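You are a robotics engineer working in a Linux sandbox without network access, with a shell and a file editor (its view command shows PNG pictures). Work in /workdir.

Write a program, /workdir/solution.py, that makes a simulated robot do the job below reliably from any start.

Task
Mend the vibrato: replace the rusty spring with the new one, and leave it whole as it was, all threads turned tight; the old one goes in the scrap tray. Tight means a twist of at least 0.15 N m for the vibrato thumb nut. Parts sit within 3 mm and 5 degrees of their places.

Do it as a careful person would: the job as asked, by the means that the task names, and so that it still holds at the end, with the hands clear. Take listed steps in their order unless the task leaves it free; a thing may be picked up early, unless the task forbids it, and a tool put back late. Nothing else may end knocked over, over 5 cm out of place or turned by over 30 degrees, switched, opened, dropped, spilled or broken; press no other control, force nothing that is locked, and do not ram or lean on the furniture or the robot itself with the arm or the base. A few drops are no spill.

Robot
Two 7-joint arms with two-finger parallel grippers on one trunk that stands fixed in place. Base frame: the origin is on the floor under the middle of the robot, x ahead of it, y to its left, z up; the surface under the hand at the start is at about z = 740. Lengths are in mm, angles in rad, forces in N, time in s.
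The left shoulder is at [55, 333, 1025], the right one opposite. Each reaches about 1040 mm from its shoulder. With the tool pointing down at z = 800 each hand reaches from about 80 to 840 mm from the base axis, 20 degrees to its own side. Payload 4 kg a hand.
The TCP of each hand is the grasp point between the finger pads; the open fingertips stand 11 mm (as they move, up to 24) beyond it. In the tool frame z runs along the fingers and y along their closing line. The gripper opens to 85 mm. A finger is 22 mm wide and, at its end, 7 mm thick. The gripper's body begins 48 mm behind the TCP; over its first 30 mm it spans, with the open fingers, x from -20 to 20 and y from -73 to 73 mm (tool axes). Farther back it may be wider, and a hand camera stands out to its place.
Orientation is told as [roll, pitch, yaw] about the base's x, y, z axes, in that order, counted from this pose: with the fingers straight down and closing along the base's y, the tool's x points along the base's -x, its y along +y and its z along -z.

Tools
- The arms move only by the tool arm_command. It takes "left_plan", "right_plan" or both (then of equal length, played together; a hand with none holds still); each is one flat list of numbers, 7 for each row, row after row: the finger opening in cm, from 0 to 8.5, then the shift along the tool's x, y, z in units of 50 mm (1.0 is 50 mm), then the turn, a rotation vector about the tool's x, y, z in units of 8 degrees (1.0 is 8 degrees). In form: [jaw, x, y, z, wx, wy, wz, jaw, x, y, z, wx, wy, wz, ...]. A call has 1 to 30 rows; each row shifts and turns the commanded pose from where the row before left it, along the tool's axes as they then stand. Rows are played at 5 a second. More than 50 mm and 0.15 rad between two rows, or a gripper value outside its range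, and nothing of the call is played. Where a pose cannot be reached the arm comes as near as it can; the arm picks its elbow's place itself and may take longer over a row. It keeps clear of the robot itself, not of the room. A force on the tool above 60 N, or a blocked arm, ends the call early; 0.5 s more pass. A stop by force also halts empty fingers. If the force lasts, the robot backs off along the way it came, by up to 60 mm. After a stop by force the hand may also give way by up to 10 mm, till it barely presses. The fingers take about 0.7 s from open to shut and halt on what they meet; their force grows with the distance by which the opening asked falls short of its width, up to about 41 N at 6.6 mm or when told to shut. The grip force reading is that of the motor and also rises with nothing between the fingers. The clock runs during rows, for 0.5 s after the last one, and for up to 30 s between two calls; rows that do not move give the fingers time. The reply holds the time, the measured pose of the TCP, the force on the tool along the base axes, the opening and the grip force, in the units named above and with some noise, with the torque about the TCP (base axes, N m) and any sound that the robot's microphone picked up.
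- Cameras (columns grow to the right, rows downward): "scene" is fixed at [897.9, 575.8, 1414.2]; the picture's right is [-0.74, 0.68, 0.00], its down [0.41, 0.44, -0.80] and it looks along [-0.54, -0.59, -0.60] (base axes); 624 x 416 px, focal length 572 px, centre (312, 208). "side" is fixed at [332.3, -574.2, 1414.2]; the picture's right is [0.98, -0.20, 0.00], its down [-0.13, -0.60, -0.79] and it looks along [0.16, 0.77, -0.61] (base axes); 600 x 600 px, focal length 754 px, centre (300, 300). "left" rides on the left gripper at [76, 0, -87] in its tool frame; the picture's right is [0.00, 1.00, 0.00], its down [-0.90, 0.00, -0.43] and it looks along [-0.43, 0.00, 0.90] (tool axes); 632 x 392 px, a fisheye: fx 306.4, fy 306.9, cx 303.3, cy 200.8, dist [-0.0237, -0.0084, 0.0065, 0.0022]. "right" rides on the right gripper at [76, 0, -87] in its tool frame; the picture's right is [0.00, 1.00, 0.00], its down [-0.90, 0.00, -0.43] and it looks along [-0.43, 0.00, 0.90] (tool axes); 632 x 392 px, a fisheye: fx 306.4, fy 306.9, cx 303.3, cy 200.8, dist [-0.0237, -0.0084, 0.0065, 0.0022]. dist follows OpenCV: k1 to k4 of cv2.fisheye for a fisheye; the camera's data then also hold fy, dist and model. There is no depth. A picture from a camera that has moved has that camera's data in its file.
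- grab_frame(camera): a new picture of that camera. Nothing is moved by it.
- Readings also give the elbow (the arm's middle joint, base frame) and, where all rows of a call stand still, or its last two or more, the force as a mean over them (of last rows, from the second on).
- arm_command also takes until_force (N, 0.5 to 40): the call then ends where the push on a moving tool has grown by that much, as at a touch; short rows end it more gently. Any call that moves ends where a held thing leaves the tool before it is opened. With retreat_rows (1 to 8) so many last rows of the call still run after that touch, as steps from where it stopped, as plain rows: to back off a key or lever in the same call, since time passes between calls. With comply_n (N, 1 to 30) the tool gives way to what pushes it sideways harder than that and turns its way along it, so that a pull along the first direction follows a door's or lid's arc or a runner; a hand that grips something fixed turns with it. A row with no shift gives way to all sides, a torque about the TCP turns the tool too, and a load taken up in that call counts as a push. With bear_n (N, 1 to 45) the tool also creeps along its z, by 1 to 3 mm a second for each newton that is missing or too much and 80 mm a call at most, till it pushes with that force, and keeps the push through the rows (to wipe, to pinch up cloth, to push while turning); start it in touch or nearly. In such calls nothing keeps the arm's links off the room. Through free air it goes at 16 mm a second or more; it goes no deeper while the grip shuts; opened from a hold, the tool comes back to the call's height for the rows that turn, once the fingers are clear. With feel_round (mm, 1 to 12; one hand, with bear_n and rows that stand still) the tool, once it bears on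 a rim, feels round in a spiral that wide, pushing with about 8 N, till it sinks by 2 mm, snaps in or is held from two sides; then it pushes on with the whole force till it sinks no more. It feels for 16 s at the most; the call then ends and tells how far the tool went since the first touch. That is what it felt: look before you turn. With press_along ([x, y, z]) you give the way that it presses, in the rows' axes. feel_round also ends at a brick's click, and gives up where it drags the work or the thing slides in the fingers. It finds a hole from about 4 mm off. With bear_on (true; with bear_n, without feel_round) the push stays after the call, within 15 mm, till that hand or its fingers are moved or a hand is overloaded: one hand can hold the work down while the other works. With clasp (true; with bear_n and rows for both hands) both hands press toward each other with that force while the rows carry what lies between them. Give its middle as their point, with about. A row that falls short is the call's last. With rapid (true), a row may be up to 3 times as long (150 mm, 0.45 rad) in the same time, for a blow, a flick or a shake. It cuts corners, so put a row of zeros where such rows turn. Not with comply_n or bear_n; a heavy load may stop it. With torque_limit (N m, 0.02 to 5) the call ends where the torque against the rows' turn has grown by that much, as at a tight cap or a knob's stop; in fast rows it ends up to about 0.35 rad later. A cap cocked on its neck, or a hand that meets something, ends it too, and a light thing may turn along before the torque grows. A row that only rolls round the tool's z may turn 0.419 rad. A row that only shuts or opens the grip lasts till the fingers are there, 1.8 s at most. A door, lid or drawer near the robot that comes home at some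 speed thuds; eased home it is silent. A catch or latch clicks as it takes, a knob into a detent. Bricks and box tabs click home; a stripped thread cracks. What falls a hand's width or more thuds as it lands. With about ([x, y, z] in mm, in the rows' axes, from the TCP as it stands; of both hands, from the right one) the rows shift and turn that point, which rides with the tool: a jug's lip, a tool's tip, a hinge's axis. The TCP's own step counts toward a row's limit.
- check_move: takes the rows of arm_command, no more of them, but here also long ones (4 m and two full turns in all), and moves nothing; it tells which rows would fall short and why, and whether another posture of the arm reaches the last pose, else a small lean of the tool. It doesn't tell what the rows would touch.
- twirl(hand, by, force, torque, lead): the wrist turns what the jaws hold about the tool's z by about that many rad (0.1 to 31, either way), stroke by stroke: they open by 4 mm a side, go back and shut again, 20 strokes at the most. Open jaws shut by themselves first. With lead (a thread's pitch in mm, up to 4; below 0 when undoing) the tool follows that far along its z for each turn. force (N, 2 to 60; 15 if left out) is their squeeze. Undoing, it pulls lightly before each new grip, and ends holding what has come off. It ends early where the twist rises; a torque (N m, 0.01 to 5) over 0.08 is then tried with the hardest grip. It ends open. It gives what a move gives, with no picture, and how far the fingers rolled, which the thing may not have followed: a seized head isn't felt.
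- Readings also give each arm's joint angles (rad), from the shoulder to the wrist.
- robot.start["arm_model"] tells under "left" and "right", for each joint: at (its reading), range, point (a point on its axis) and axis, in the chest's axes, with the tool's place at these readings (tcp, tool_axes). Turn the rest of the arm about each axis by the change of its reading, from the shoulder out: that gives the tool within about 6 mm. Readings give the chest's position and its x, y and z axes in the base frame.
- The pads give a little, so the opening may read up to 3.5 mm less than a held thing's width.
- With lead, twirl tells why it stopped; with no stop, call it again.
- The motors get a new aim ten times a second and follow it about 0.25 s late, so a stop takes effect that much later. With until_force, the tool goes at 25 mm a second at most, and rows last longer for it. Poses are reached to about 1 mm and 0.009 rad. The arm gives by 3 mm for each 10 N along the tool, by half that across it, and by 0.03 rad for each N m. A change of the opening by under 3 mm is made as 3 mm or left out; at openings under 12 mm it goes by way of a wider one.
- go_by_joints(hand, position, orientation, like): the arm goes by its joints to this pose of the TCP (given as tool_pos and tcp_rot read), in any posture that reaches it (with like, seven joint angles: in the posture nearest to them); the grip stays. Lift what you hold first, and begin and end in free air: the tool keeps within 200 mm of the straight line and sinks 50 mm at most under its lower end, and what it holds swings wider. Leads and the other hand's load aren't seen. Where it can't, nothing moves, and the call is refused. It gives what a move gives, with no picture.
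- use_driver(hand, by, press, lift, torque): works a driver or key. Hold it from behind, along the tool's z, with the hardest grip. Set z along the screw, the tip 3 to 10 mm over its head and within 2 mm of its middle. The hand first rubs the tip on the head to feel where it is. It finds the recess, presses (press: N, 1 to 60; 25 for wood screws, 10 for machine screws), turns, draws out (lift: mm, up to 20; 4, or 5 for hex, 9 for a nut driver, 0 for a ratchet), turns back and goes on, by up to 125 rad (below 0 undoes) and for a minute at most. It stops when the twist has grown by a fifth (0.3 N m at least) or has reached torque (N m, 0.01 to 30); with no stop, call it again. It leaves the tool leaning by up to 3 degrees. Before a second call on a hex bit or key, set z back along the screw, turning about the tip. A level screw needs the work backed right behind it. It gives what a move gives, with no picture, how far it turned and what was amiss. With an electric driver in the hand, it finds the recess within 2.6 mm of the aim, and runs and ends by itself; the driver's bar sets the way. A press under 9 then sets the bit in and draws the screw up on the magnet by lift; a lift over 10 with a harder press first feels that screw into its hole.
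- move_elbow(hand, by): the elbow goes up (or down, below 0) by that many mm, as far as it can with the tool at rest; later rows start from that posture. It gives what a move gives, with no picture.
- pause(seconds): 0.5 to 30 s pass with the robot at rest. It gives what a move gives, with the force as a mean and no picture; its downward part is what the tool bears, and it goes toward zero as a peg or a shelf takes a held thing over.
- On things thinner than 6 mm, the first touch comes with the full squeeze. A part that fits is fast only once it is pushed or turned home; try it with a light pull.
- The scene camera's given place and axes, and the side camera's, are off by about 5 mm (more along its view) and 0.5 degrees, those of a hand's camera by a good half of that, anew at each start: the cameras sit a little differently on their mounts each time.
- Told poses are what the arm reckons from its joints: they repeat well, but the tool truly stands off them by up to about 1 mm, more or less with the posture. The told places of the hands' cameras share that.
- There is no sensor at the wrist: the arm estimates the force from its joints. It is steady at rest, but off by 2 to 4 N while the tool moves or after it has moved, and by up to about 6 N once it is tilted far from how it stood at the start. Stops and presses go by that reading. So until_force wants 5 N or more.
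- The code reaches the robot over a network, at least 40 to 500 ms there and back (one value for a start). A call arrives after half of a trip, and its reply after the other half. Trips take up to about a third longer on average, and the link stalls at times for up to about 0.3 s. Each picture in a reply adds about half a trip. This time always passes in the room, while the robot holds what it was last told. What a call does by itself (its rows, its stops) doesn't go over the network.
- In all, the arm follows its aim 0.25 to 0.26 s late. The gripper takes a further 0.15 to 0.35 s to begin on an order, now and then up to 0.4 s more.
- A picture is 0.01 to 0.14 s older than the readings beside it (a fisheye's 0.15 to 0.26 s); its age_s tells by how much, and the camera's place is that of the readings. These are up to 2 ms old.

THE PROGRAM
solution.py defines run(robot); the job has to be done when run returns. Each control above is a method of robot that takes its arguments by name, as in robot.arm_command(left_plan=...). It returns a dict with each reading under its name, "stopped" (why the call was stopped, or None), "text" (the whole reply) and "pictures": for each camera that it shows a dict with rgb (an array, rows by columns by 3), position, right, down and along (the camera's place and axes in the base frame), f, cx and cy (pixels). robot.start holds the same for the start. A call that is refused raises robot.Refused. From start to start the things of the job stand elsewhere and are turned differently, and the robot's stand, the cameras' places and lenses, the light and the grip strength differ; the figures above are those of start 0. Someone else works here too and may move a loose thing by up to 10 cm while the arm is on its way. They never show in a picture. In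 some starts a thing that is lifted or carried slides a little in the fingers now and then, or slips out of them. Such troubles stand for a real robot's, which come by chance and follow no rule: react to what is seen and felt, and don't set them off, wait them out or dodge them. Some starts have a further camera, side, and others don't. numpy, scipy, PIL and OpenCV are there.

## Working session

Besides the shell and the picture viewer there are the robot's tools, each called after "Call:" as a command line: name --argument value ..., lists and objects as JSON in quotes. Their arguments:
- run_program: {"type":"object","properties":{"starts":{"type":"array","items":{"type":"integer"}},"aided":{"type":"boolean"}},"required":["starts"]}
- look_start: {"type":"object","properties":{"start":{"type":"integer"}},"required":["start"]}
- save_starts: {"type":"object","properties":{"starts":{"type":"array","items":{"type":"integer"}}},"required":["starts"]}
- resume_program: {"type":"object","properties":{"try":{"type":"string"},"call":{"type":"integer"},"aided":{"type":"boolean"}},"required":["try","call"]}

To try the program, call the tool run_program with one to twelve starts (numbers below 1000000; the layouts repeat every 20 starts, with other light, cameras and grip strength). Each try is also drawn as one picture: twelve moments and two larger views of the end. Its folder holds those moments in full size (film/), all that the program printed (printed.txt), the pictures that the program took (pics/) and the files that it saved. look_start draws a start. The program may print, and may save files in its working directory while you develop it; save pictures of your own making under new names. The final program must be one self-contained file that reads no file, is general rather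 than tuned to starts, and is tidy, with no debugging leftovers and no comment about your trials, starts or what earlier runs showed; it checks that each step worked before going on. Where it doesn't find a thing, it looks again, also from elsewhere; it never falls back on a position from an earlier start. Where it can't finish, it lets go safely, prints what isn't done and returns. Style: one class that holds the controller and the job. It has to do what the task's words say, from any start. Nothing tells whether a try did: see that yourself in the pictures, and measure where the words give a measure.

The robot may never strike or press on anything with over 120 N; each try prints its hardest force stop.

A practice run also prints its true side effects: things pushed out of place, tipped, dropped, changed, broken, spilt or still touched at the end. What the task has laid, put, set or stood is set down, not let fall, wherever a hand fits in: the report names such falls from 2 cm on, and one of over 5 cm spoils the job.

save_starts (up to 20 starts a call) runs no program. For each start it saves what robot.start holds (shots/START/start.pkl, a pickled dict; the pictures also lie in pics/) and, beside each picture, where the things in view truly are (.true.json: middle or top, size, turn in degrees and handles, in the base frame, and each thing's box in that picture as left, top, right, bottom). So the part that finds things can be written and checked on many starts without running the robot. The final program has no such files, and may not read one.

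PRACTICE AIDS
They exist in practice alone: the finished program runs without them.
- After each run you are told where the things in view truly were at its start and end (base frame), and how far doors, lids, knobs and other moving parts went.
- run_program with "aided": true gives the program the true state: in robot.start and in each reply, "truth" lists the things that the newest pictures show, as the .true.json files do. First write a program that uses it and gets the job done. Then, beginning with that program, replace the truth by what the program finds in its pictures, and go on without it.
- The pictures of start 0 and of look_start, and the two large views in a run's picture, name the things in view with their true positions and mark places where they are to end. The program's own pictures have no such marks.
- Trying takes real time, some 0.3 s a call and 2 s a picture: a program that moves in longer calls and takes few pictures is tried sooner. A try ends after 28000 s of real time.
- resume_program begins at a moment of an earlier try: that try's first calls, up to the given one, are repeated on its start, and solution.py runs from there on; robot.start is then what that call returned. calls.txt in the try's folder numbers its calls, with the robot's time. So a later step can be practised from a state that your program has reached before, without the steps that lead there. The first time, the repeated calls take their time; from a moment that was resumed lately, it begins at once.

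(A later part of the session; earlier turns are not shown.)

View /tmp/m_b.png

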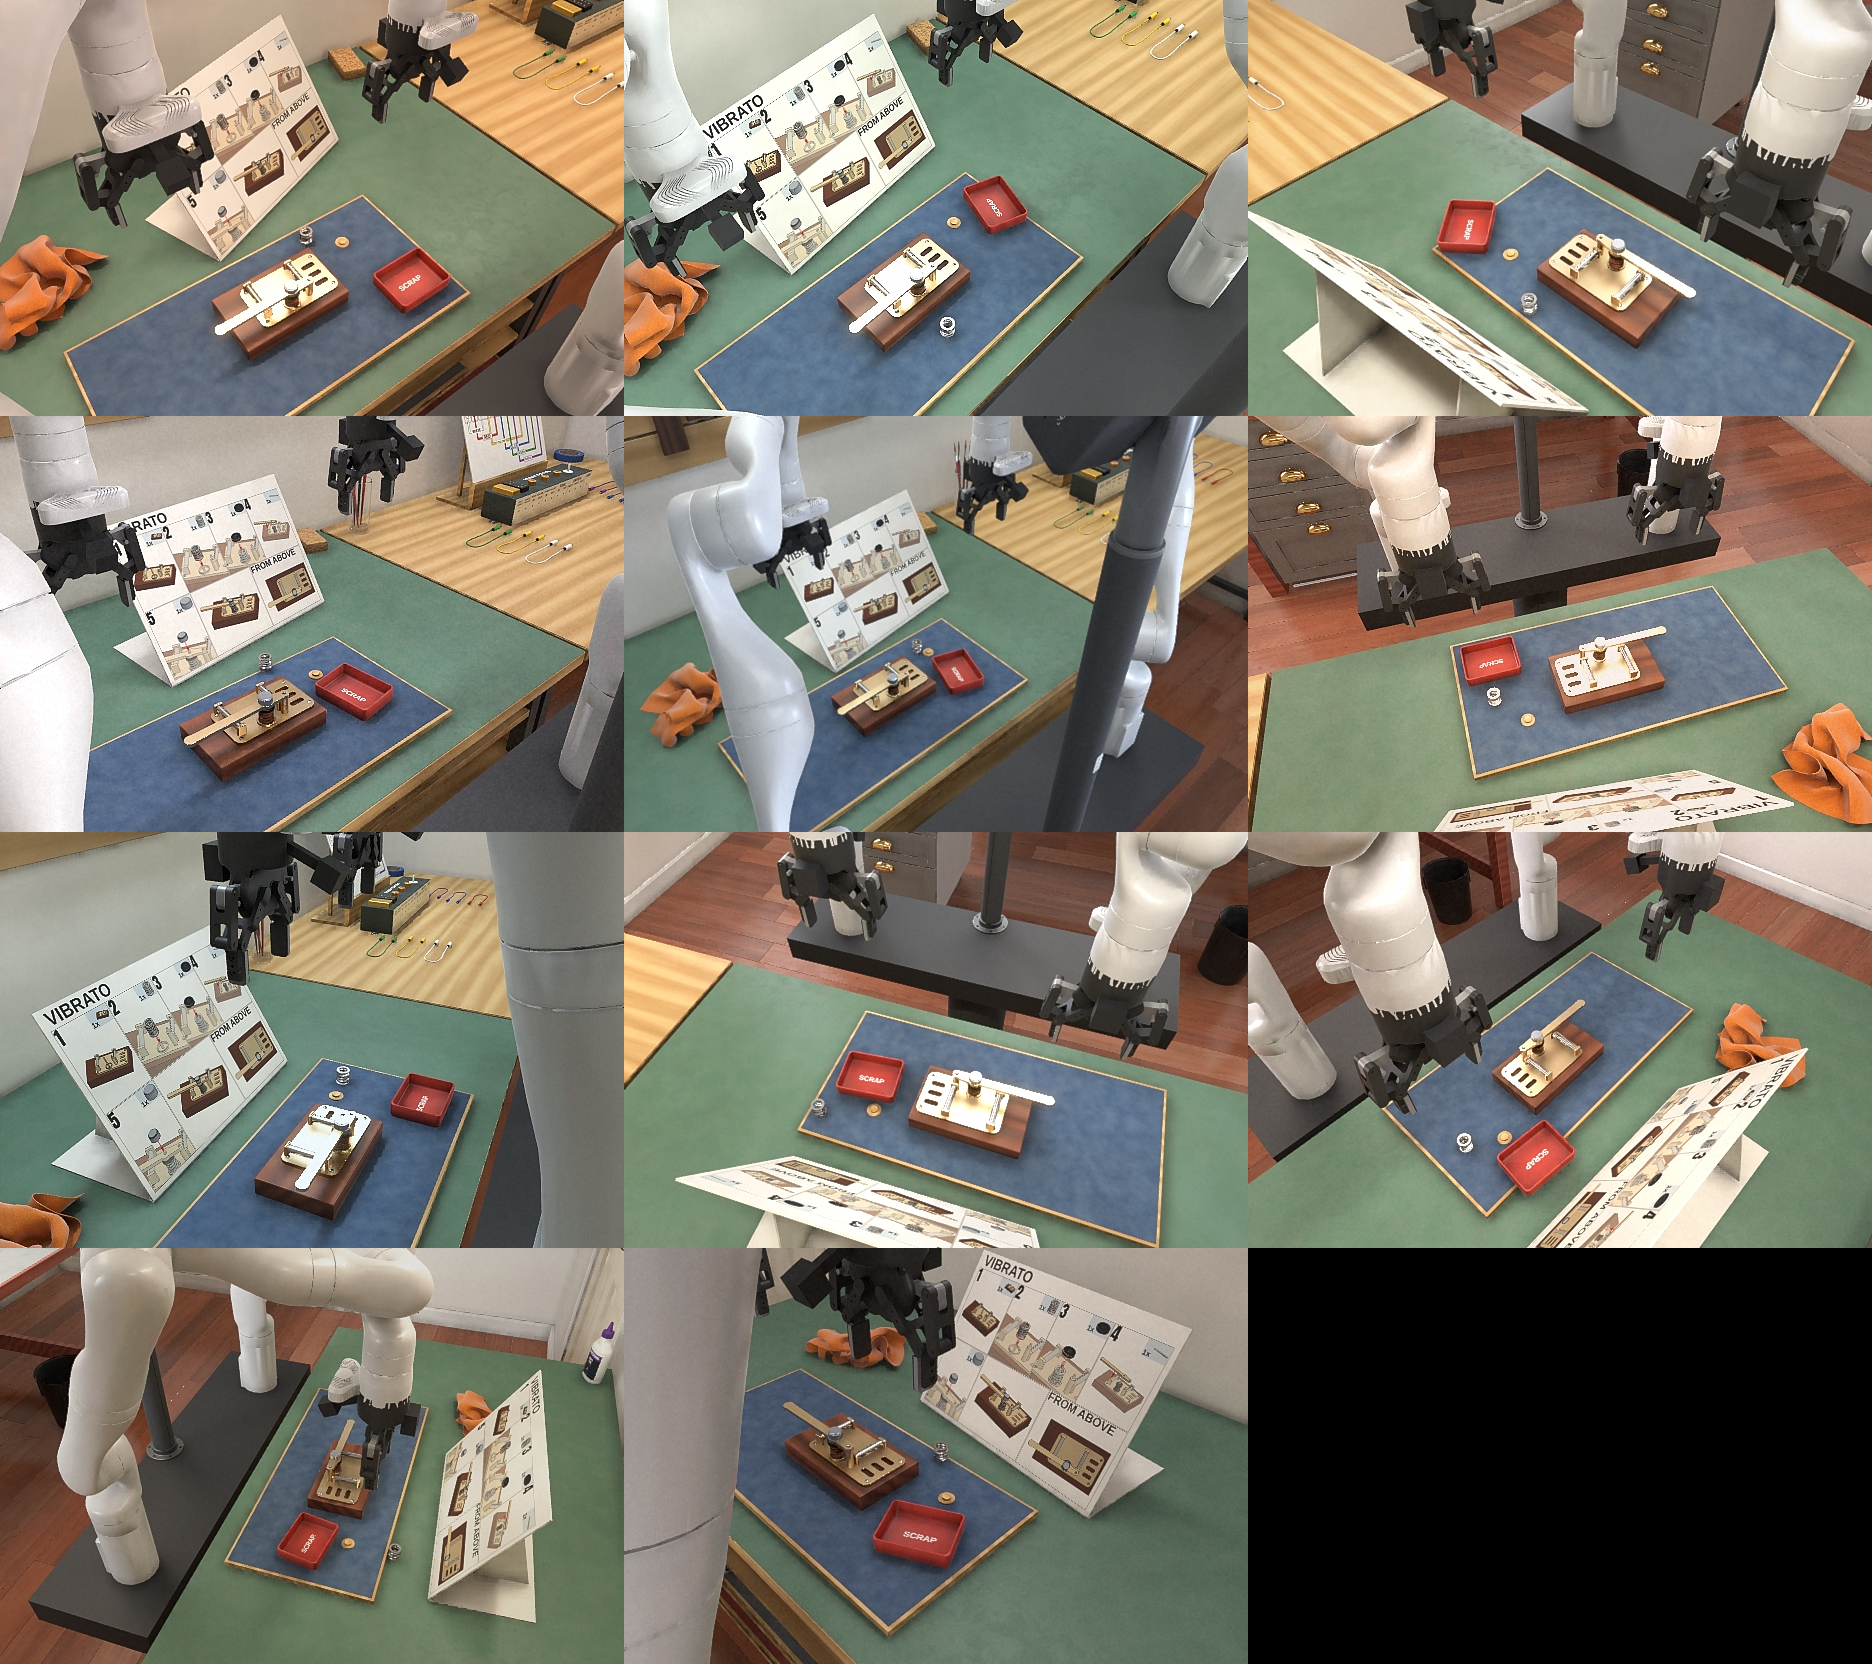

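```bash
cd /workdir; python3 - <<'E'
from PIL import Image
ims=[Image.open(f'shots/{s}/pics/000_side.png') for s in range(20)]
print([i.size for i in ims])
M=Image.new('RGB',(400*5,400*4))
for i,im in enumerate(ims): M.paste(im.resize((400,400)),((i%5)*400,(i//5)*400))
M.save('/tmp/m_s.png')
ims=[Image.open(f'shots/{s}/pics/000_right.png') for s in range(12)]
M=Image.new('RGB',(632*3,392*4))
for i,im in enumerate(ims): M.paste(im,((i%3)*632,(i//3)*392))
M.save('/tmp/m_r.png')
E
```

```text
[(600, 600), (600, 600), (600, 600), (600, 600), (600, 600), (600, 600), (600, 600), (600, 600), (600, 600), (600, 600), (600, 600), (600, 600), (600, 600), (600, 600), (600, 600), (600, 600), (600, 600), (600, 600), (600, 600), (600, 600)]
```

View /tmp/m_s.png

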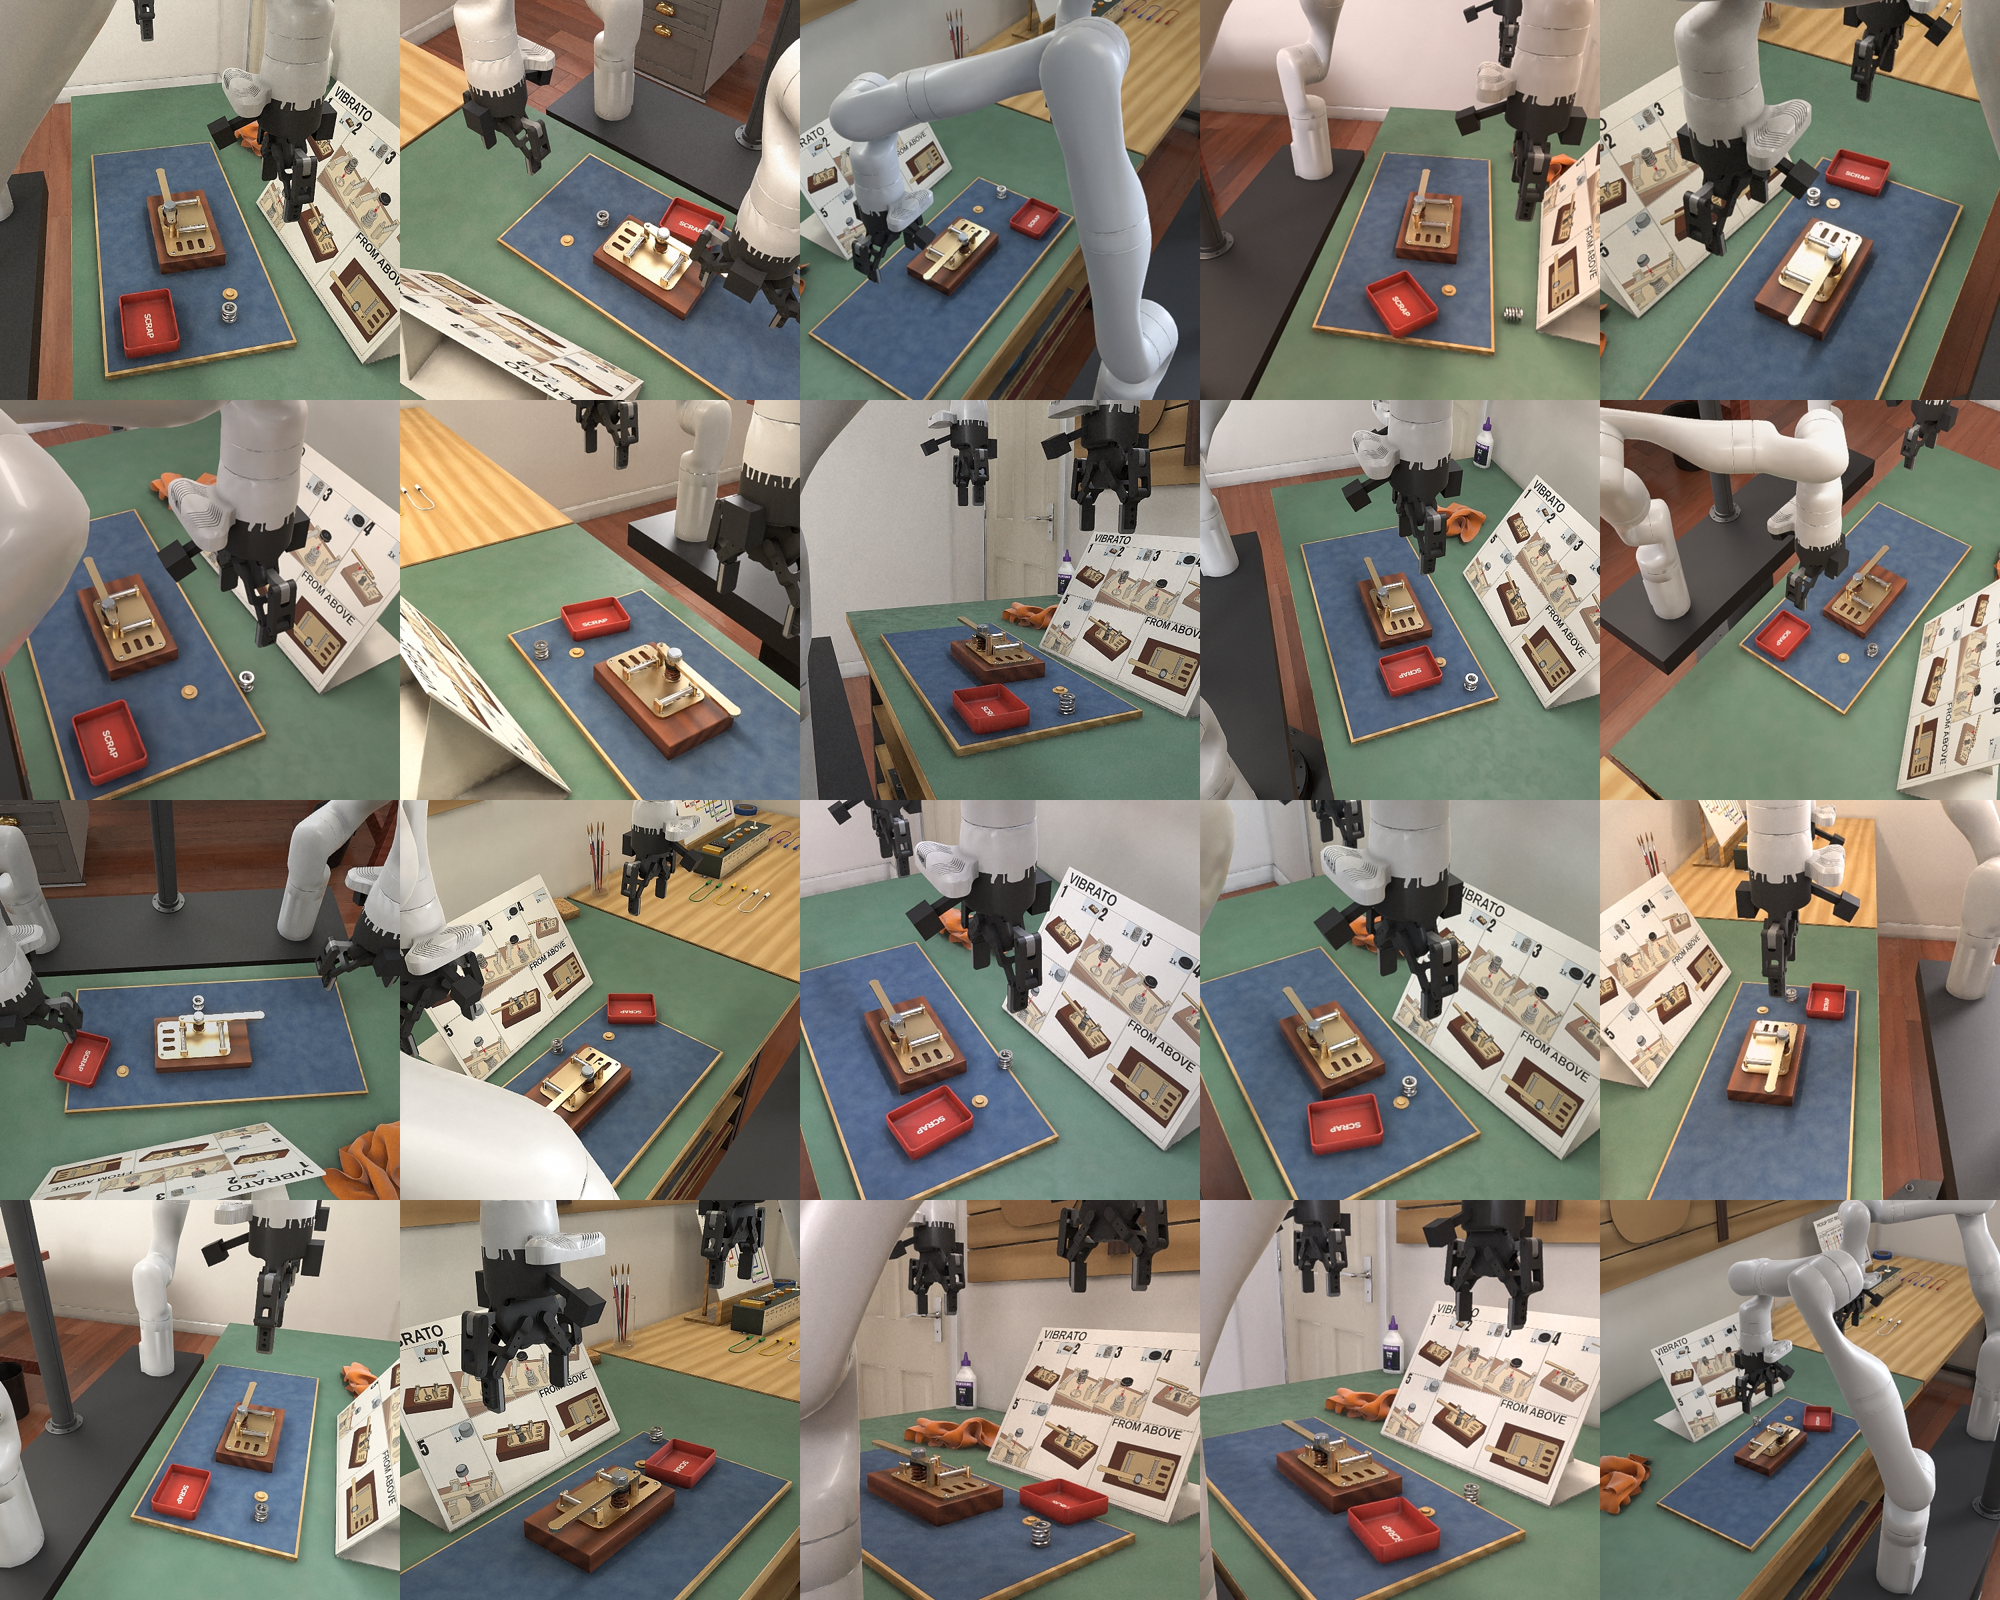

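View /tmp/m_r.png

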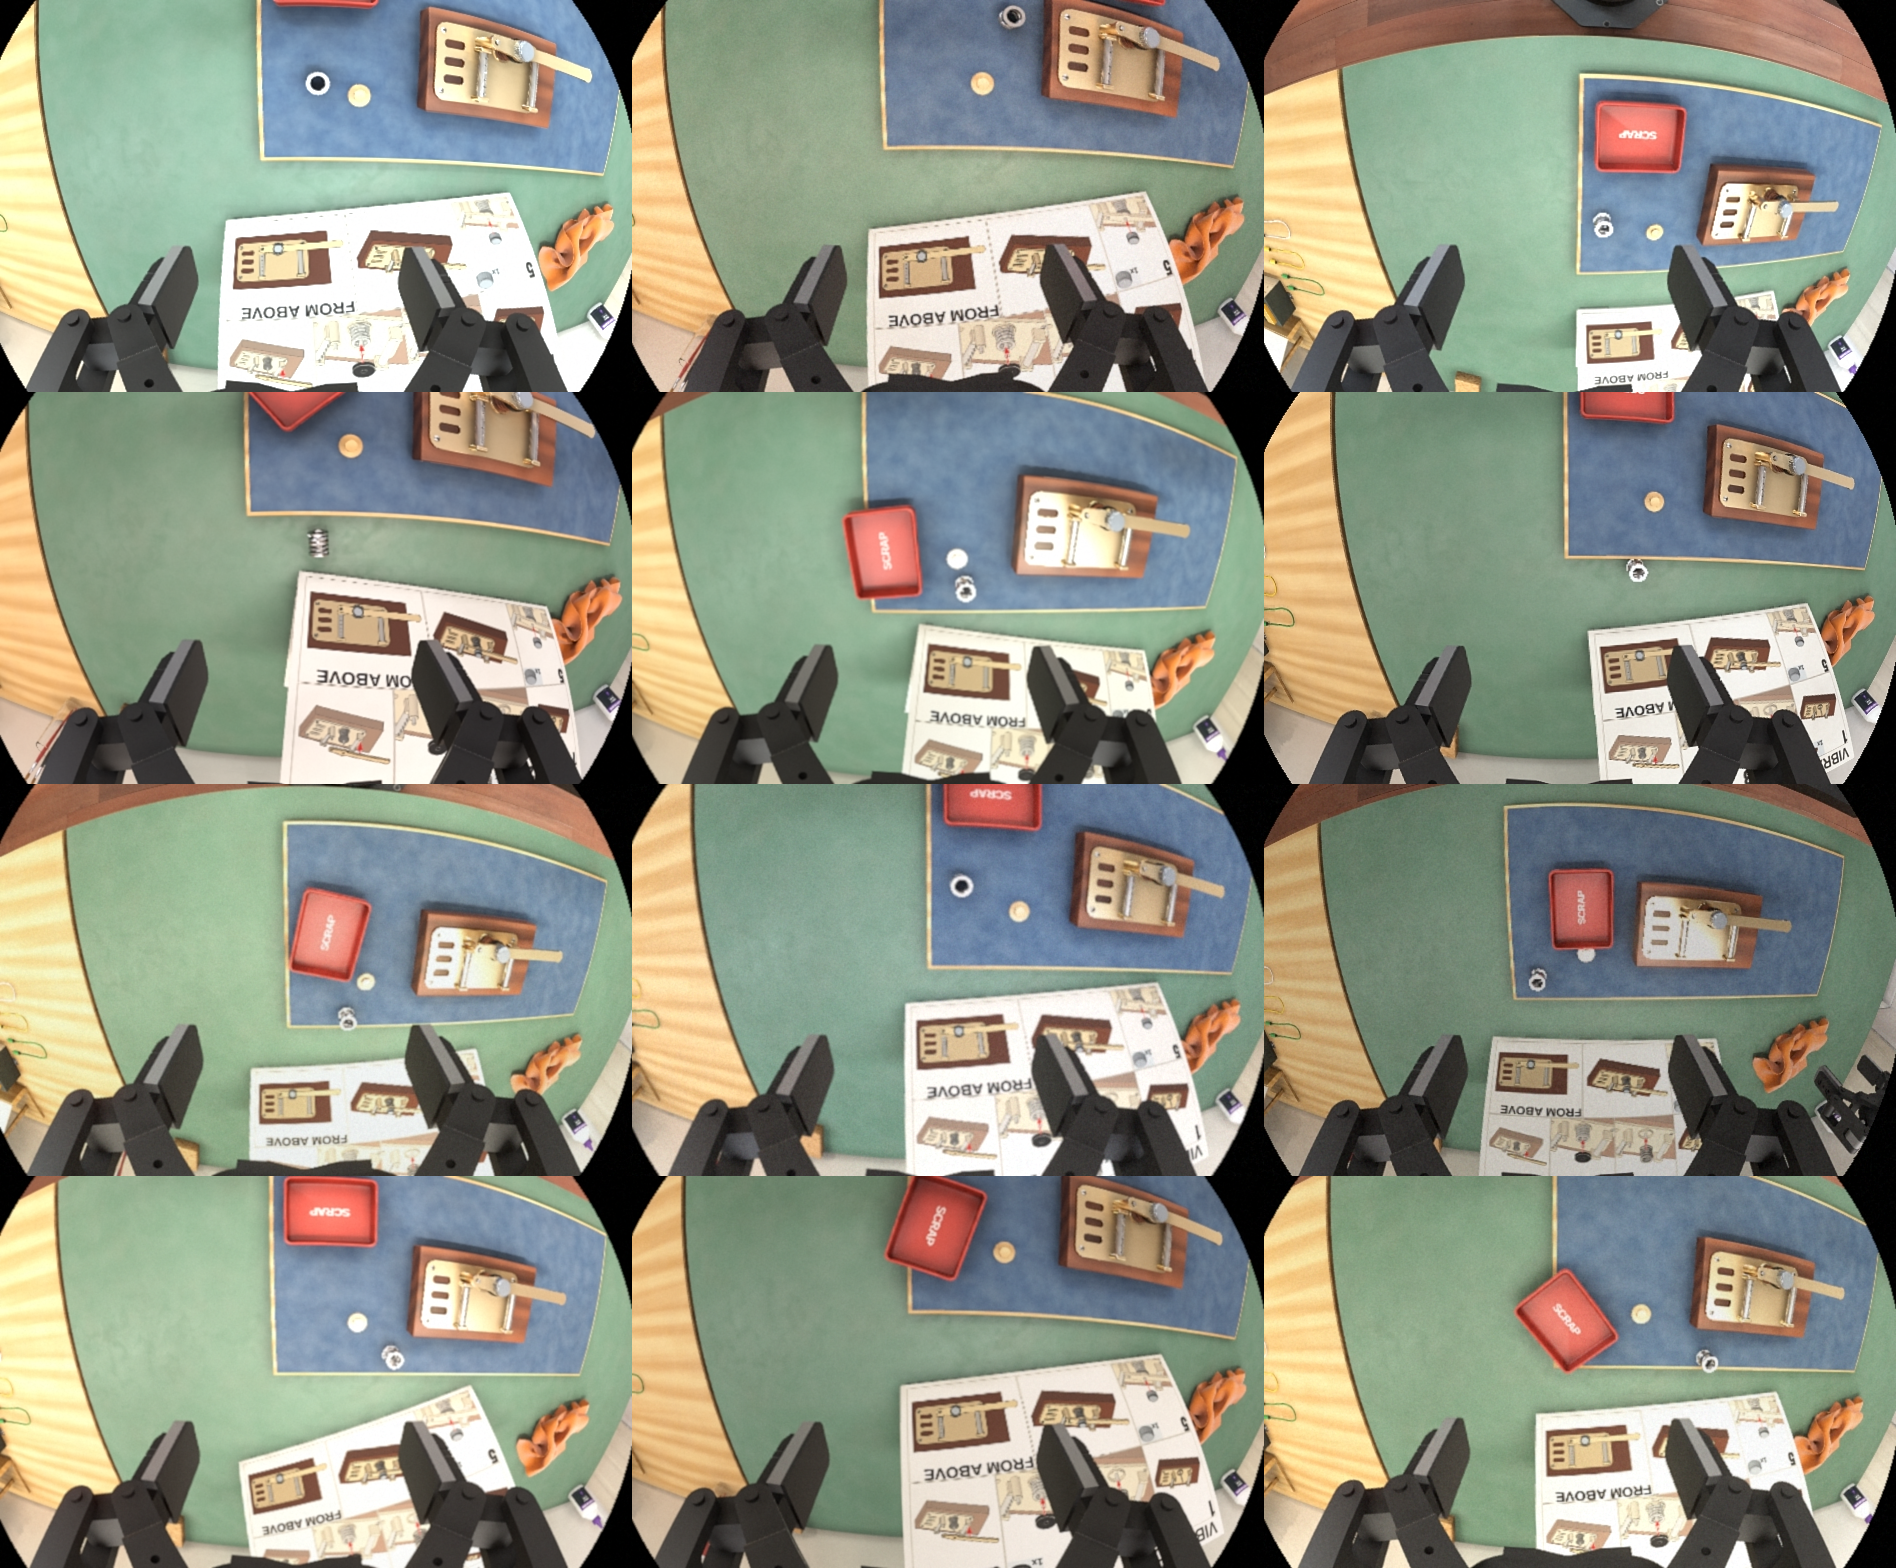

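```bash
mkdir -p /workdir/dev; cd /workdir; cat > dev/base.py <<'E'
import numpy as np, cv2, pickle, time
from scipy.spatial.transform import Rotation as Rot
R0=np.diag([-1.,1,-1])
def ori(roll=0,pitch=0,yaw=0): return Rot.from_euler('xyz',[roll,pitch,yaw]).as_matrix()@R0
D=np.radians
class B:
    def __init__(s,robot):
        s.r=robot; s.last=dict(robot.start); s.jaw={h:s.last[h+'_grip_width'] for h in('left','right')}; s.n=0; s.truth={}
        s.note(robot.start)
    def note(s,o):
        s.last.update(o)
        for t in o.get('truth',[]) or []:
            s.truth[t['name']]=t
        return o
    def pose(s,h): return np.array(s.last[h+'_tool_pos'],float), ori(*s.last[h+'_tcp_rot'])
    def rows(s,p,R,p1,R1,jaw,step=45,ang=0.14,n=None):
        d=np.array(p1,float)-p; w=Rot.from_matrix(R.T@R1).as_rotvec()
        n=n or max(1,int(np.ceil(max(np.linalg.norm(d)/step,np.linalg.norm(w)/ang))))
        out=[]
        for i in range(n):
            Ri=R@Rot.from_rotvec(w*i/n).as_matrix()
            out.append([min(jaw,85)/10,*(Ri.T@d/n/50),*(w/n/D(8))])
        return out
    def play(s,h,rows,**k):
        for i in range(0,len(rows),30):
            o=s.note(s.r.arm_command(**{h+'_plan':[float(x) for r in rows[i:i+30] for x in r]},**k))
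            if o['stopped']: break
        return o
    def go(s,h,p1,R1=None,jaw=None,step=45,ang=.14,still=0,**k):
        p,R=s.pose(h)
        if R1 is None: R1=R
        if jaw is not None: s.jaw[h]=jaw
        rows=s.rows(p,R,p1,R1,s.jaw[h],step,ang)+[[min(s.jaw[h],85)/10,0,0,0,0,0,0]]*still
        o=s.play(h,rows,**k); s.show(h,'go',o,p1); return o
    def grip(s,h,jaw,n=1):
        s.jaw[h]=jaw; o=s.play(h,[[jaw/10,0,0,0,0,0,0]]*n); s.show(h,'grip',o); return o
    def show(s,h,tag,o,aim=None):
        print(tag,h,'t',o['clock'],'pos',o[h+'_tool_pos'],'aim',None if aim is None else np.round(aim,1),'rot',o[h+'_tcp_rot'],'F',o[h+'_wrist_force'],'M',o[h+'_moment'],'w',o[h+'_grip_width'],o[h+'_gripper_force'],'stop',o['stopped'],list(o.get('pictures',{})))
    def snap(s,cam,name):
        o=s.note(s.r.grab_frame(camera=cam)); p=o['pictures'][cam]
        pickle.dump(dict(pic=p,truth=o.get('truth'),read={k:v for k,v in s.last.items() if k not in('pictures','truth','arm_model')}),open(name+'.pkl','wb'))
        return p
    def camgo(s,h,target,dist,R,**k):
        along=R@np.array([-.43,0,.903]); c=np.array(target)-along*dist
        return s.go(h,c-R@np.array([76,0,-87.]),R,**k)
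E
cat > dev/e1.py <<'E'
def run(robot):
    b=B(robot); T=b.truth
    print(robot.start['truth'])
    print([a for a in dir(robot) if not a.startswith('_')])
    nut=np.array(T['vibrato thumb nut']['centre']); lf=np.array(T['vibrato leaflet']['centre'])
    h='right'
    o=b.go(h,[450,-76,1050]); print(o['text'])
    R=ori(0,D(-35),0)
    for i,(dy,z) in enumerate([(-100,930),(0,930),(100,930),(100,840),(-100,840)]):
        x=lf[0]-(873-z)*.6
        b.camgo(h,[x,lf[1]+dy,z],200,R,still=2); b.snap(h,f'leaf{i}')
    b.go(h,[450,0,1000],ori())
    for i,(pitch,yaw,d) in enumerate([(25,0,140),(0,0,150),(-30,0,170),(-20,60,170),(-20,-60,170),(0,90,150)]):
        b.go(h,[nut[0],nut[1]-50,960],ori(0,0,D(yaw)))
        b.camgo(h,nut,d,ori(0,D(pitch),D(yaw)),still=2); b.snap(h,f'vib{i}')
    b.go(h,[nut[0],nut[1]-50,1000],ori(0,0,0))
    o=b.snap('scene','sc')
E
cat dev/base.py dev/e1.py > solution.py
```

```text
(no output)
```

Call:
run_program --starts '[0]' --aided true

```text
start 0: the program ran to its end; ended at 48 s after 32 calls; force stops 0; side effects: none; picture: runs/002_start0/film.png
truly, at the start (base frame, mm): spring middle [482.0, -58.0, 766.0], turned 78.0 degrees; spring cap middle [420.0, 155.0, 818.0], turned -90.0 degrees; vibrato handle middle [420.0, 203.0, 824.0], turned -90.0 degrees; vibrato thumb nut middle [420.0, 155.0, 833.0], turned -90.0 degrees; rusty spring middle [420.0, 155.0, 802.0], turned -90.0 degrees; scrap tray top [351.0, -50.0, 757.0], turned -90.0 degrees; vibrato leaflet middle [735.0, 41.0, 873.0], turned -84.0 degrees; red scrap dish middle [351.0, -50.0, 766.0], turned -90.0 degrees; spring vibrato middle [446.0, 160.0, 793.0], turned -90.0 degrees; vibrato work board middle [426.0, 185.0, 750.0],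 turned -90.0 degrees
truly, at the end (base frame, mm): spring middle [482.0, -58.0, 766.0], turned 78.0 degrees; spring cap middle [420.0, 155.0, 818.0], turned -90.0 degrees; vibrato handle middle [420.0, 203.0, 824.0], turned -90.0 degrees; vibrato thumb nut middle [420.0, 155.0, 833.0], turned -90.0 degrees; rusty spring middle [420.0, 155.0, 802.0], turned -90.0 degrees; scrap tray top [351.0, -50.0, 757.0], turned -90.0 degrees; spring vibrato middle [446.0, 160.0, 793.0], turned -90.0 degrees; vibrato work board middle [426.0, 185.0, 750.0], turned -90.0 degrees; red scrap dish middle [351.0, -50.0, 766.0], turned -90.0 degrees; vibrato leaflet middle [735.0, 41.0, 873.0], turned -84.0 degrees
ight t 9.7 pos [653.6, 140.9, 911.2] aim [653.3 141.  910.9] rot [-0.002, -0.606, 0.003] F [0.4, -0.2, -0.1] M [-0.15, 0.04, 0.17] w 85.1 0.2 stop None []
go right t 12.1 pos [652.6, -59.1, 911.3] aim [653.3 -59.  910.9] rot [0.005, -0.611, 0.0] F [-0.3, 0.9, -0.1] M [-0.32, 0.03, 0.06] w 85.1 0.1 stop None []
go right t 14.2 pos [450.7, 0.7, 999.3] aim [ 450    0 1000] rot [0.0, -0.01, -0.005] F [0.2, 1.2, 1.0] M [-0.2, -0.01, 0.23] w 85.1 0.1 stop None []
go right t 15.6 pos [419.0, 105.3, 959.6] aim [420. 105. 960.] rot [-0.005, 0.007, 0.0] F [-0.5, 0.2, 0.9] M [-0.14, -0.16, 0.06] w 85.1 0.1 stop None []
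go right t 17.6 pos [451.1, 154.5, 861.9] aim [451. 155. 862.] rot [0.004, 0.435, 0.003] F [1.1, 1.2, -0.2] M [-0.25, 0.14, 0.08] w 85.1 0.1 stop None []
go right t 20.2 pos [420.1, 105.2, 960.0] aim [420. 105. 960.] rot [0.002, 0.004, 0.004] F [-1.0, 1.4, -0.1] M [-0.31, 0.08, 0.02] w 85.1 0.0 stop None []
go right t 22.7 pos [432.5, 155.3, 881.6] aim [431.5 155.  881.4] rot [-0.005, -0.002, -0.005] F [-0.8, 0.0, -0.7] M [-0.23, -0.14, 0.18] w 85.1 0.1 stop None []
go right t 24.2 pos [419.5, 104.1, 959.6] aim [420. 105. 960.] rot [0.004, 0.0, 0.003] F [0.7, 0.7, -0.1] M [-0.26, 0.24, 0.05] w 85.1 0.0 stop None []
go right t 26.1 pos [389.2, 155.1, 892.2] aim [389.3 155.  892. ] rot [-0.004, -0.524, 0.002] F [-0.2, -0.2, -0.3] M [-0.26, 0.09, 0.07] w 85.1 0.0 stop None []
go right t 28.9 pos [420.6, 104.0, 960.1] aim [420. 105. 960.] rot [0.001, -0.002, 1.043] F [-0.2, 0.4, 0.1] M [-0.25, 0.08, -0.08] w 85.1 0.1 stop None []
go right t 30.7 pos [410.0, 138.4, 896.3] aim [410.  137.7 896.5] rot [-0.004, -0.345, 1.052] F [0.1, -0.2, 0.6] M [-0.07, 0.08, 0.17] w 85.1 0.1 stop None []
go right t 34.9 pos [420.0, 104.6, 960.4] aim [420. 105. 960.] rot [0.002, 0.003, -1.047] F [0.2, 0.3, 1.4] M [-0.16, 0.05, -0.01] w 85.1 0.1 stop None []
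go right t 37.3 pos [409.7, 173.0, 896.4] aim [410.  172.3 896.5] rot [-0.005, -0.347, -1.049] F [-0.2, 1.0, 0.6] M [-0.33, -0.17, 0.13] w 85.1 0.0 stop None []
go right t 42.8 pos [420.4, 104.5, 959.1] aim [420. 105. 960.] rot [-0.009, 0.0, 1.545] F [0.4, 1.2, 0.3] M [-0.24, 0.09, 0.1] w 85.1 0.0 stop None []
go right t 44.0 pos [418.0, 131.6, 923.9] aim [420.  166.5 881.4] rot [-0.005, -0.001, 1.55] F [-0.3, 0.8, 0.1] M [-0.05, -0.06, 0.17] w 85.1 0.1 stop None []
go right t 47.5 pos [420.0, 105.0, 999.7] aim [ 420.  105. 1000.] rot [0.004, -0.004, -0.002] F [0.6, 0.9, -0.8] M [-0.22, 0.09, 0.12] w 85.1 0.0 stop None []
```

```bash
cd /workdir; ls -R runs/002_start0 | head -70; head -c 5000 runs/002_start0/printed.txt; cat runs/002_start0/calls.txt | cut -c1-250 | head -40
```

```text
runs/002_start0:
calls.txt
film
film.png
leaf0.pkl
leaf1.pkl
leaf2.pkl
leaf3.pkl
leaf4.pkl
pics
printed.txt
sc.pkl
solution.py
vib0.pkl
vib1.pkl
vib2.pkl
vib3.pkl
vib4.pkl
vib5.pkl

runs/002_start0/film:
00_0s.png
01_6s.png
02_12s.png
03_12s.png
04_18s.png
05_23s.png
06_29s.png
07_35s.png
08_43s.png
09_43s.png
10_48s.png
11_48s.png

runs/002_start0/pics:
000_left.json
000_left.png
000_right.json
000_right.png
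000_scene.json
000_scene.png
000_side.json
000_side.png
003_right.json
003_right.png
006_right.json
006_right.png
008_right.json
008_right.png
010_right.json
010_right.png
013_right.json
013_right.png
018_right.json
018_right.png
022_right.json
022_right.png
025_right.json
025_right.png
029_right.json
029_right.png
033_right.json
033_right.png
037_right.json
037_right.png
039_scene.json
039_scene.png
[{'name': 'spring', 'centre': [482.0, -58.0, 766.0], 'size': [24.0, 24.0, 26.0], 'yaw': 78.0, 'tilt': 0, 'foot_top_z': [753.0, 779.0]}, {'name': 'spring cap', 'centre': [420.0, 155.0, 818.0], 'size': [28.0, 28.0, 6.0], 'yaw': -90.0, 'tilt': 0, 'foot_top_z': [815.0, 821.0]}, {'name': 'vibrato handle', 'centre': [420.0, 203.0, 824.0], 'size': [178.0, 24.0, 6.0], 'yaw': -90.0, 'tilt': 0, 'foot_top_z': [821.0, 827.0]}, {'name': 'vibrato thumb nut', 'centre': [420.0, 155.0, 833.0], 'size': [22.0, 22.0, 12.0], 'yaw': -90.0, 'tilt': 0, 'foot_top_z': [827.0, 839.0]}, {'name': 'rusty spring', 'centre': [420.0, 155.0, 802.0], 'size': [24.0, 24.0, 26.0], 'yaw': -90.0, 'tilt': 0, 'foot_top_z': [789.0, 815.0]}, {'name': 'scrap tray', 'top': [351.0, -50.0, 757.0], 'size': [96.0, 72.0], 'yaw': -90.0}, {'name': 'vibrato leaflet', 'centre': [735.0, 41.0, 873.0], 'size': [420.0, 193.0, 265.0], 'yaw': -84.0, 'tilt': 0, 'foot_top_z': [740.0, 1005.0]}, {'name': 'red scrap dish', 'centre': [351.0, -50.0, 766.0], 'size': [110.0, 85.0, 26.0], 'yaw': -90.0, 'tilt': 0, 'foot_top_z': [753.0, 779.0]}, {'name': 'spring vibrato', 'centre': [446.0, 160.0, 793.0], 'size': [200.0, 120.0, 81.0], 'yaw': -90.0, 'tilt': 0, 'foot_top_z': [753.0, 834.0]}, {'name': 'vibrato work board', 'centre': [426.0, 185.0, 750.0], 'size': [620.0, 300.0, 20.0], 'yaw': -90.0, 'tilt': 0, 'foot_top_z': [740.0, 760.0]}]
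['Refused', 'start']
go right t 1.2 pos [450.0, -76.0, 1050.3] aim [ 450  -76 1050] rot [0.0, -0.004, 0.0] F [0.2, 1.2, -0.2] M [-0.17, -0.05, 0.14] w 85.1 0.1 stop None []
clock: 1.2
left_tool_pos: [414.2, 352.1, 1102.1]
left_tcp_rot: [0.0, 0.0, 0.0]
left_wrist_force: [0.7, 0.2, 0.2]
left_moment: [-0.01, 0.07, 0.02]
left_grip_width: 85.1
left_gripper_force: 0.0
left_joint angles: [-1.049, 0.625, -1.745, 1.546, 0.62, 1.691, 2.491]
left_elbow: [169.0, 545.1, 1370.0]
right_tool_pos: [450.0, -76.0, 1050.3]
right_tcp_rot: [0.0, -0.004, 0.0]
right_wrist_force: [0.2, 1.2, -0.2]
right_moment: [-0.17, -0.05, 0.14]
right_grip_width: 85.1
right_gripper_force: 0.1
right_joint angles: [0.264, 0.422, -0.49, 1.36, 0.201, 1.405, 2.393]
right_elbow: [226.1, -291.9, 1410.0]
right joints allow a turn about the tool's z of: [6.283, -1.396]
chest position: [-0.1, 0.0, 1024.7]
chest axes: [[1.0, 0.0, 0.0], [0.0, 1.0, 0.0], [0.0, 0.0, 1.0]]
go right t 3.5 pos [707.0, -59.0, 999.4] aim [ 707.3  -59.  1000.9] rot [-0.002, -0.604, 0.003] F [0.5, 0.1, -1.2] M [-0.3, -0.01, 0.06] w 85.1 0.1 stop None []
go right t 5.5 pos [707.5, 40.6, 1000.8] aim [ 707.3   41.  1000.9] rot [0.003, -0.613, -0.009] F [0.7, 0.9, -0.7] M [-0.28, -0.02, 0.09] w 85.1 0.1 stop None []
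go right t 7.6 pos [706.8, 141.1, 1000.8] aim [ 707.3  141.  1000.9] rot [-0.002, -0.614, 0.003] F [1.3, -0.5, -0.3] M [-0.04, 0.06, 0.19] w 85.1 0.0 stop None []
go right t 9.7 pos [653.6, 140.9, 911.2] aim [653.3 141.  910.9] rot [-0.002, -0.606, 0.003] F [0.4, -0.2, -0.1] M [-0.15, 0.04, 0.17] w 85.1 0.2 stop None []
go right t 12.1 pos [652.6, -59.1, 911.3] aim [653.3 -59.  910.9] rot [0.005, -0.611, 0.0] F [-0.3, 0.9, -0.1] M [-0.32, 0.03, 0.06] w 85.1 0.1 stop None []
go right t 14.2 pos [450.7, 0.7, 999.3] aim [ 450    0 1000] rot [0.0, -0.01, -0.005] F [0.2, 1.2, 1.0] M [-0.2, -0.01, 0.23] w 85.1 0.1 stop None []
go right t 15.6 pos [419.0, 105.3, 959.6] aim [420. 105. 960.] rot [-0.005, 0.007, 0.0] F [-0.5, 0.2, 0.9] M [-0.14, -0.16, 0.06] w 85.1 0.1 stop None []
go right t 17.6 pos [451.1, 154.5, 861.9] aim [451. 155. 862.] rot [0.004, 0.435, 0.003] F [1.1, 1.2, -0.2] M [-0.25, 0.14, 0.08] w 85.1 0.1 stop None []
go right t 20.2 pos [420.1, 105.2, 960.0] aim [420. 105. 960.] rot [0.002, 0.004, 0.004] F [-1.0, 1.4, -0.1] M [-0.31, 0.08, 0.02] w 85.1 0.0 stop None []
go right t 22.7 pos [432.5, 155.3, 881.6] aim [431.5 155.  881.4] rot [-0.005, -0.002, -0.005] F [-0.8, 0.0, -0.7] M [-0.23, -0.14, 0.18] w 85.1 0.1 stop None []
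go right t 24.2 pos [419.5, 104.1, 959.6] aim [420. 105. 960.] rot [0.004, 0.0, 0.003] F [0.7, 0.7, -0.1] M [-0.26, 0.24, 0.05] w 85.1 0.0 stop None []
go right t 26.1 pos [389.2, 155.1, 892.2] aim [389.3 155.  892. ] rot [-0.004, -0.524, 0.002] F [-0.2, -0.2, -0.3] M [-0.26, 0.09, 0.07] w 85.1 0.0 stop None []
go right t 28.9 pos [420.6, 104.0, 960.1] aim [420. 105. 960.] rot [0.001, -0.002, 1.043] F [-0.2, 0.4, 0.1] M [-0.25, 0.08, -0.08] w 85.1 0.1 stop None []
go right t 30.7 pos [410.0, 138.4, 896.3] aim [410.  137.7 896.5] rot [-0.004, -0.345, 1.052] F [0.1, -0.2, 0.6] M [-0.07, 0.08, 0.17] w 85.1 0.1 stop None []
go right t 34.9 pos [420.0, 104.6, 960.4] aim [420. 105. 960.] rot [0.002, 0.003, -1.047] F [0.2, 0.3, 1.4] M [-0.16, 0.05, -0.01] w 85.1 0.1 stop None []
go right t 37.3 pos [409.7, 173.0, 896.4] aim [410.  172.3 896.5] rot [-0.005, -0.347, -1.049] F [-0.2, 1.0, 0.6] M [-0.33, -0.17, 0.13] w 85.1 0.0 stop None []
go right t 42.8 pos [420.4, 104.5, 959.1] aim [420. 105. 960.] rot [-0.009, 0.0, 1.545] F [0.4, 1.2, 0.3] M [-0.24, 0.09, 0.1] w 85.1 0.0 stop None []
go right1 1.2 s arm_command
2 3.5 s arm_command
3 3.7 s grab_frame
4 5.5 s arm_command
5 5.7 s grab_frame
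6 7.6 s arm_command
7 7.8 s grab_frame
8 9.7 s arm_command
9 9.9 s grab_frame
10 12.1 s arm_command
11 12.2 s grab_frame
12 14.2 s arm_command
13 15.6 s arm_command
14 17.6 s arm_command
15 17.8 s grab_frame
16 20.2 s arm_command
17 22.7 s arm_command
18 22.9 s grab_frame
19 24.2 s arm_command
20 26.1 s arm_command
21 26.4 s grab_frame
22 28.9 s arm_command
23 30.7 s arm_command
24 30.9 s grab_frame
25 34.9 s arm_command
26 37.3 s arm_command
27 37.5 s grab_frame
28 42.8 s arm_command
29 44.0 s arm_command
30 44.2 s grab_frame
31 47.5 s arm_command
32 47.7 s grab_frame
```

```bash
cd /workdir; cat > dev/mont.py <<'E'
import sys,pickle,glob
from PIL import Image, ImageDraw
def load(f):
    return Image.fromarray(pickle.load(open(f,'rb'))['pic']['rgb']) if f.endswith('.pkl') else Image.open(f).convert('RGB')
# usage: mont.py out cols scale [crop l,t,r,b|-] files...
out,cols,sc,crop=sys.argv[1],int(sys.argv[2]),float(sys.argv[3]),sys.argv[4]
fs=sys.argv[5:]; ims=[load(f) for f in fs]
if crop!='-': ims=[i.crop(tuple(map(int,crop.split(',')))) for i in ims]
ims=[i.resize((int(i.width*sc),int(i.height*sc)),Image.BICUBIC) for i in ims]
w=max(i.width for i in ims);h=max(i.height for i in ims)
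M=Image.new('RGB',(w*cols,h*((len(ims)+cols-1)//cols)))
for k,i in enumerate(ims):
    ImageDraw.Draw(i).text((3,3),'/'.join(fs[k].split('/')[-3:]),fill=(255,255,0)); M.paste(i,((k%cols)*w,(k//cols)*h))
M.save(out)
E
python3 dev/mont.py /tmp/a.png 2 1.5 - runs/002_start0/leaf*.pkl; python3 dev/mont.py /tmp/b.png 2 1.5 - runs/002_start0/vib*.pkl
```

```text
(no output)
```

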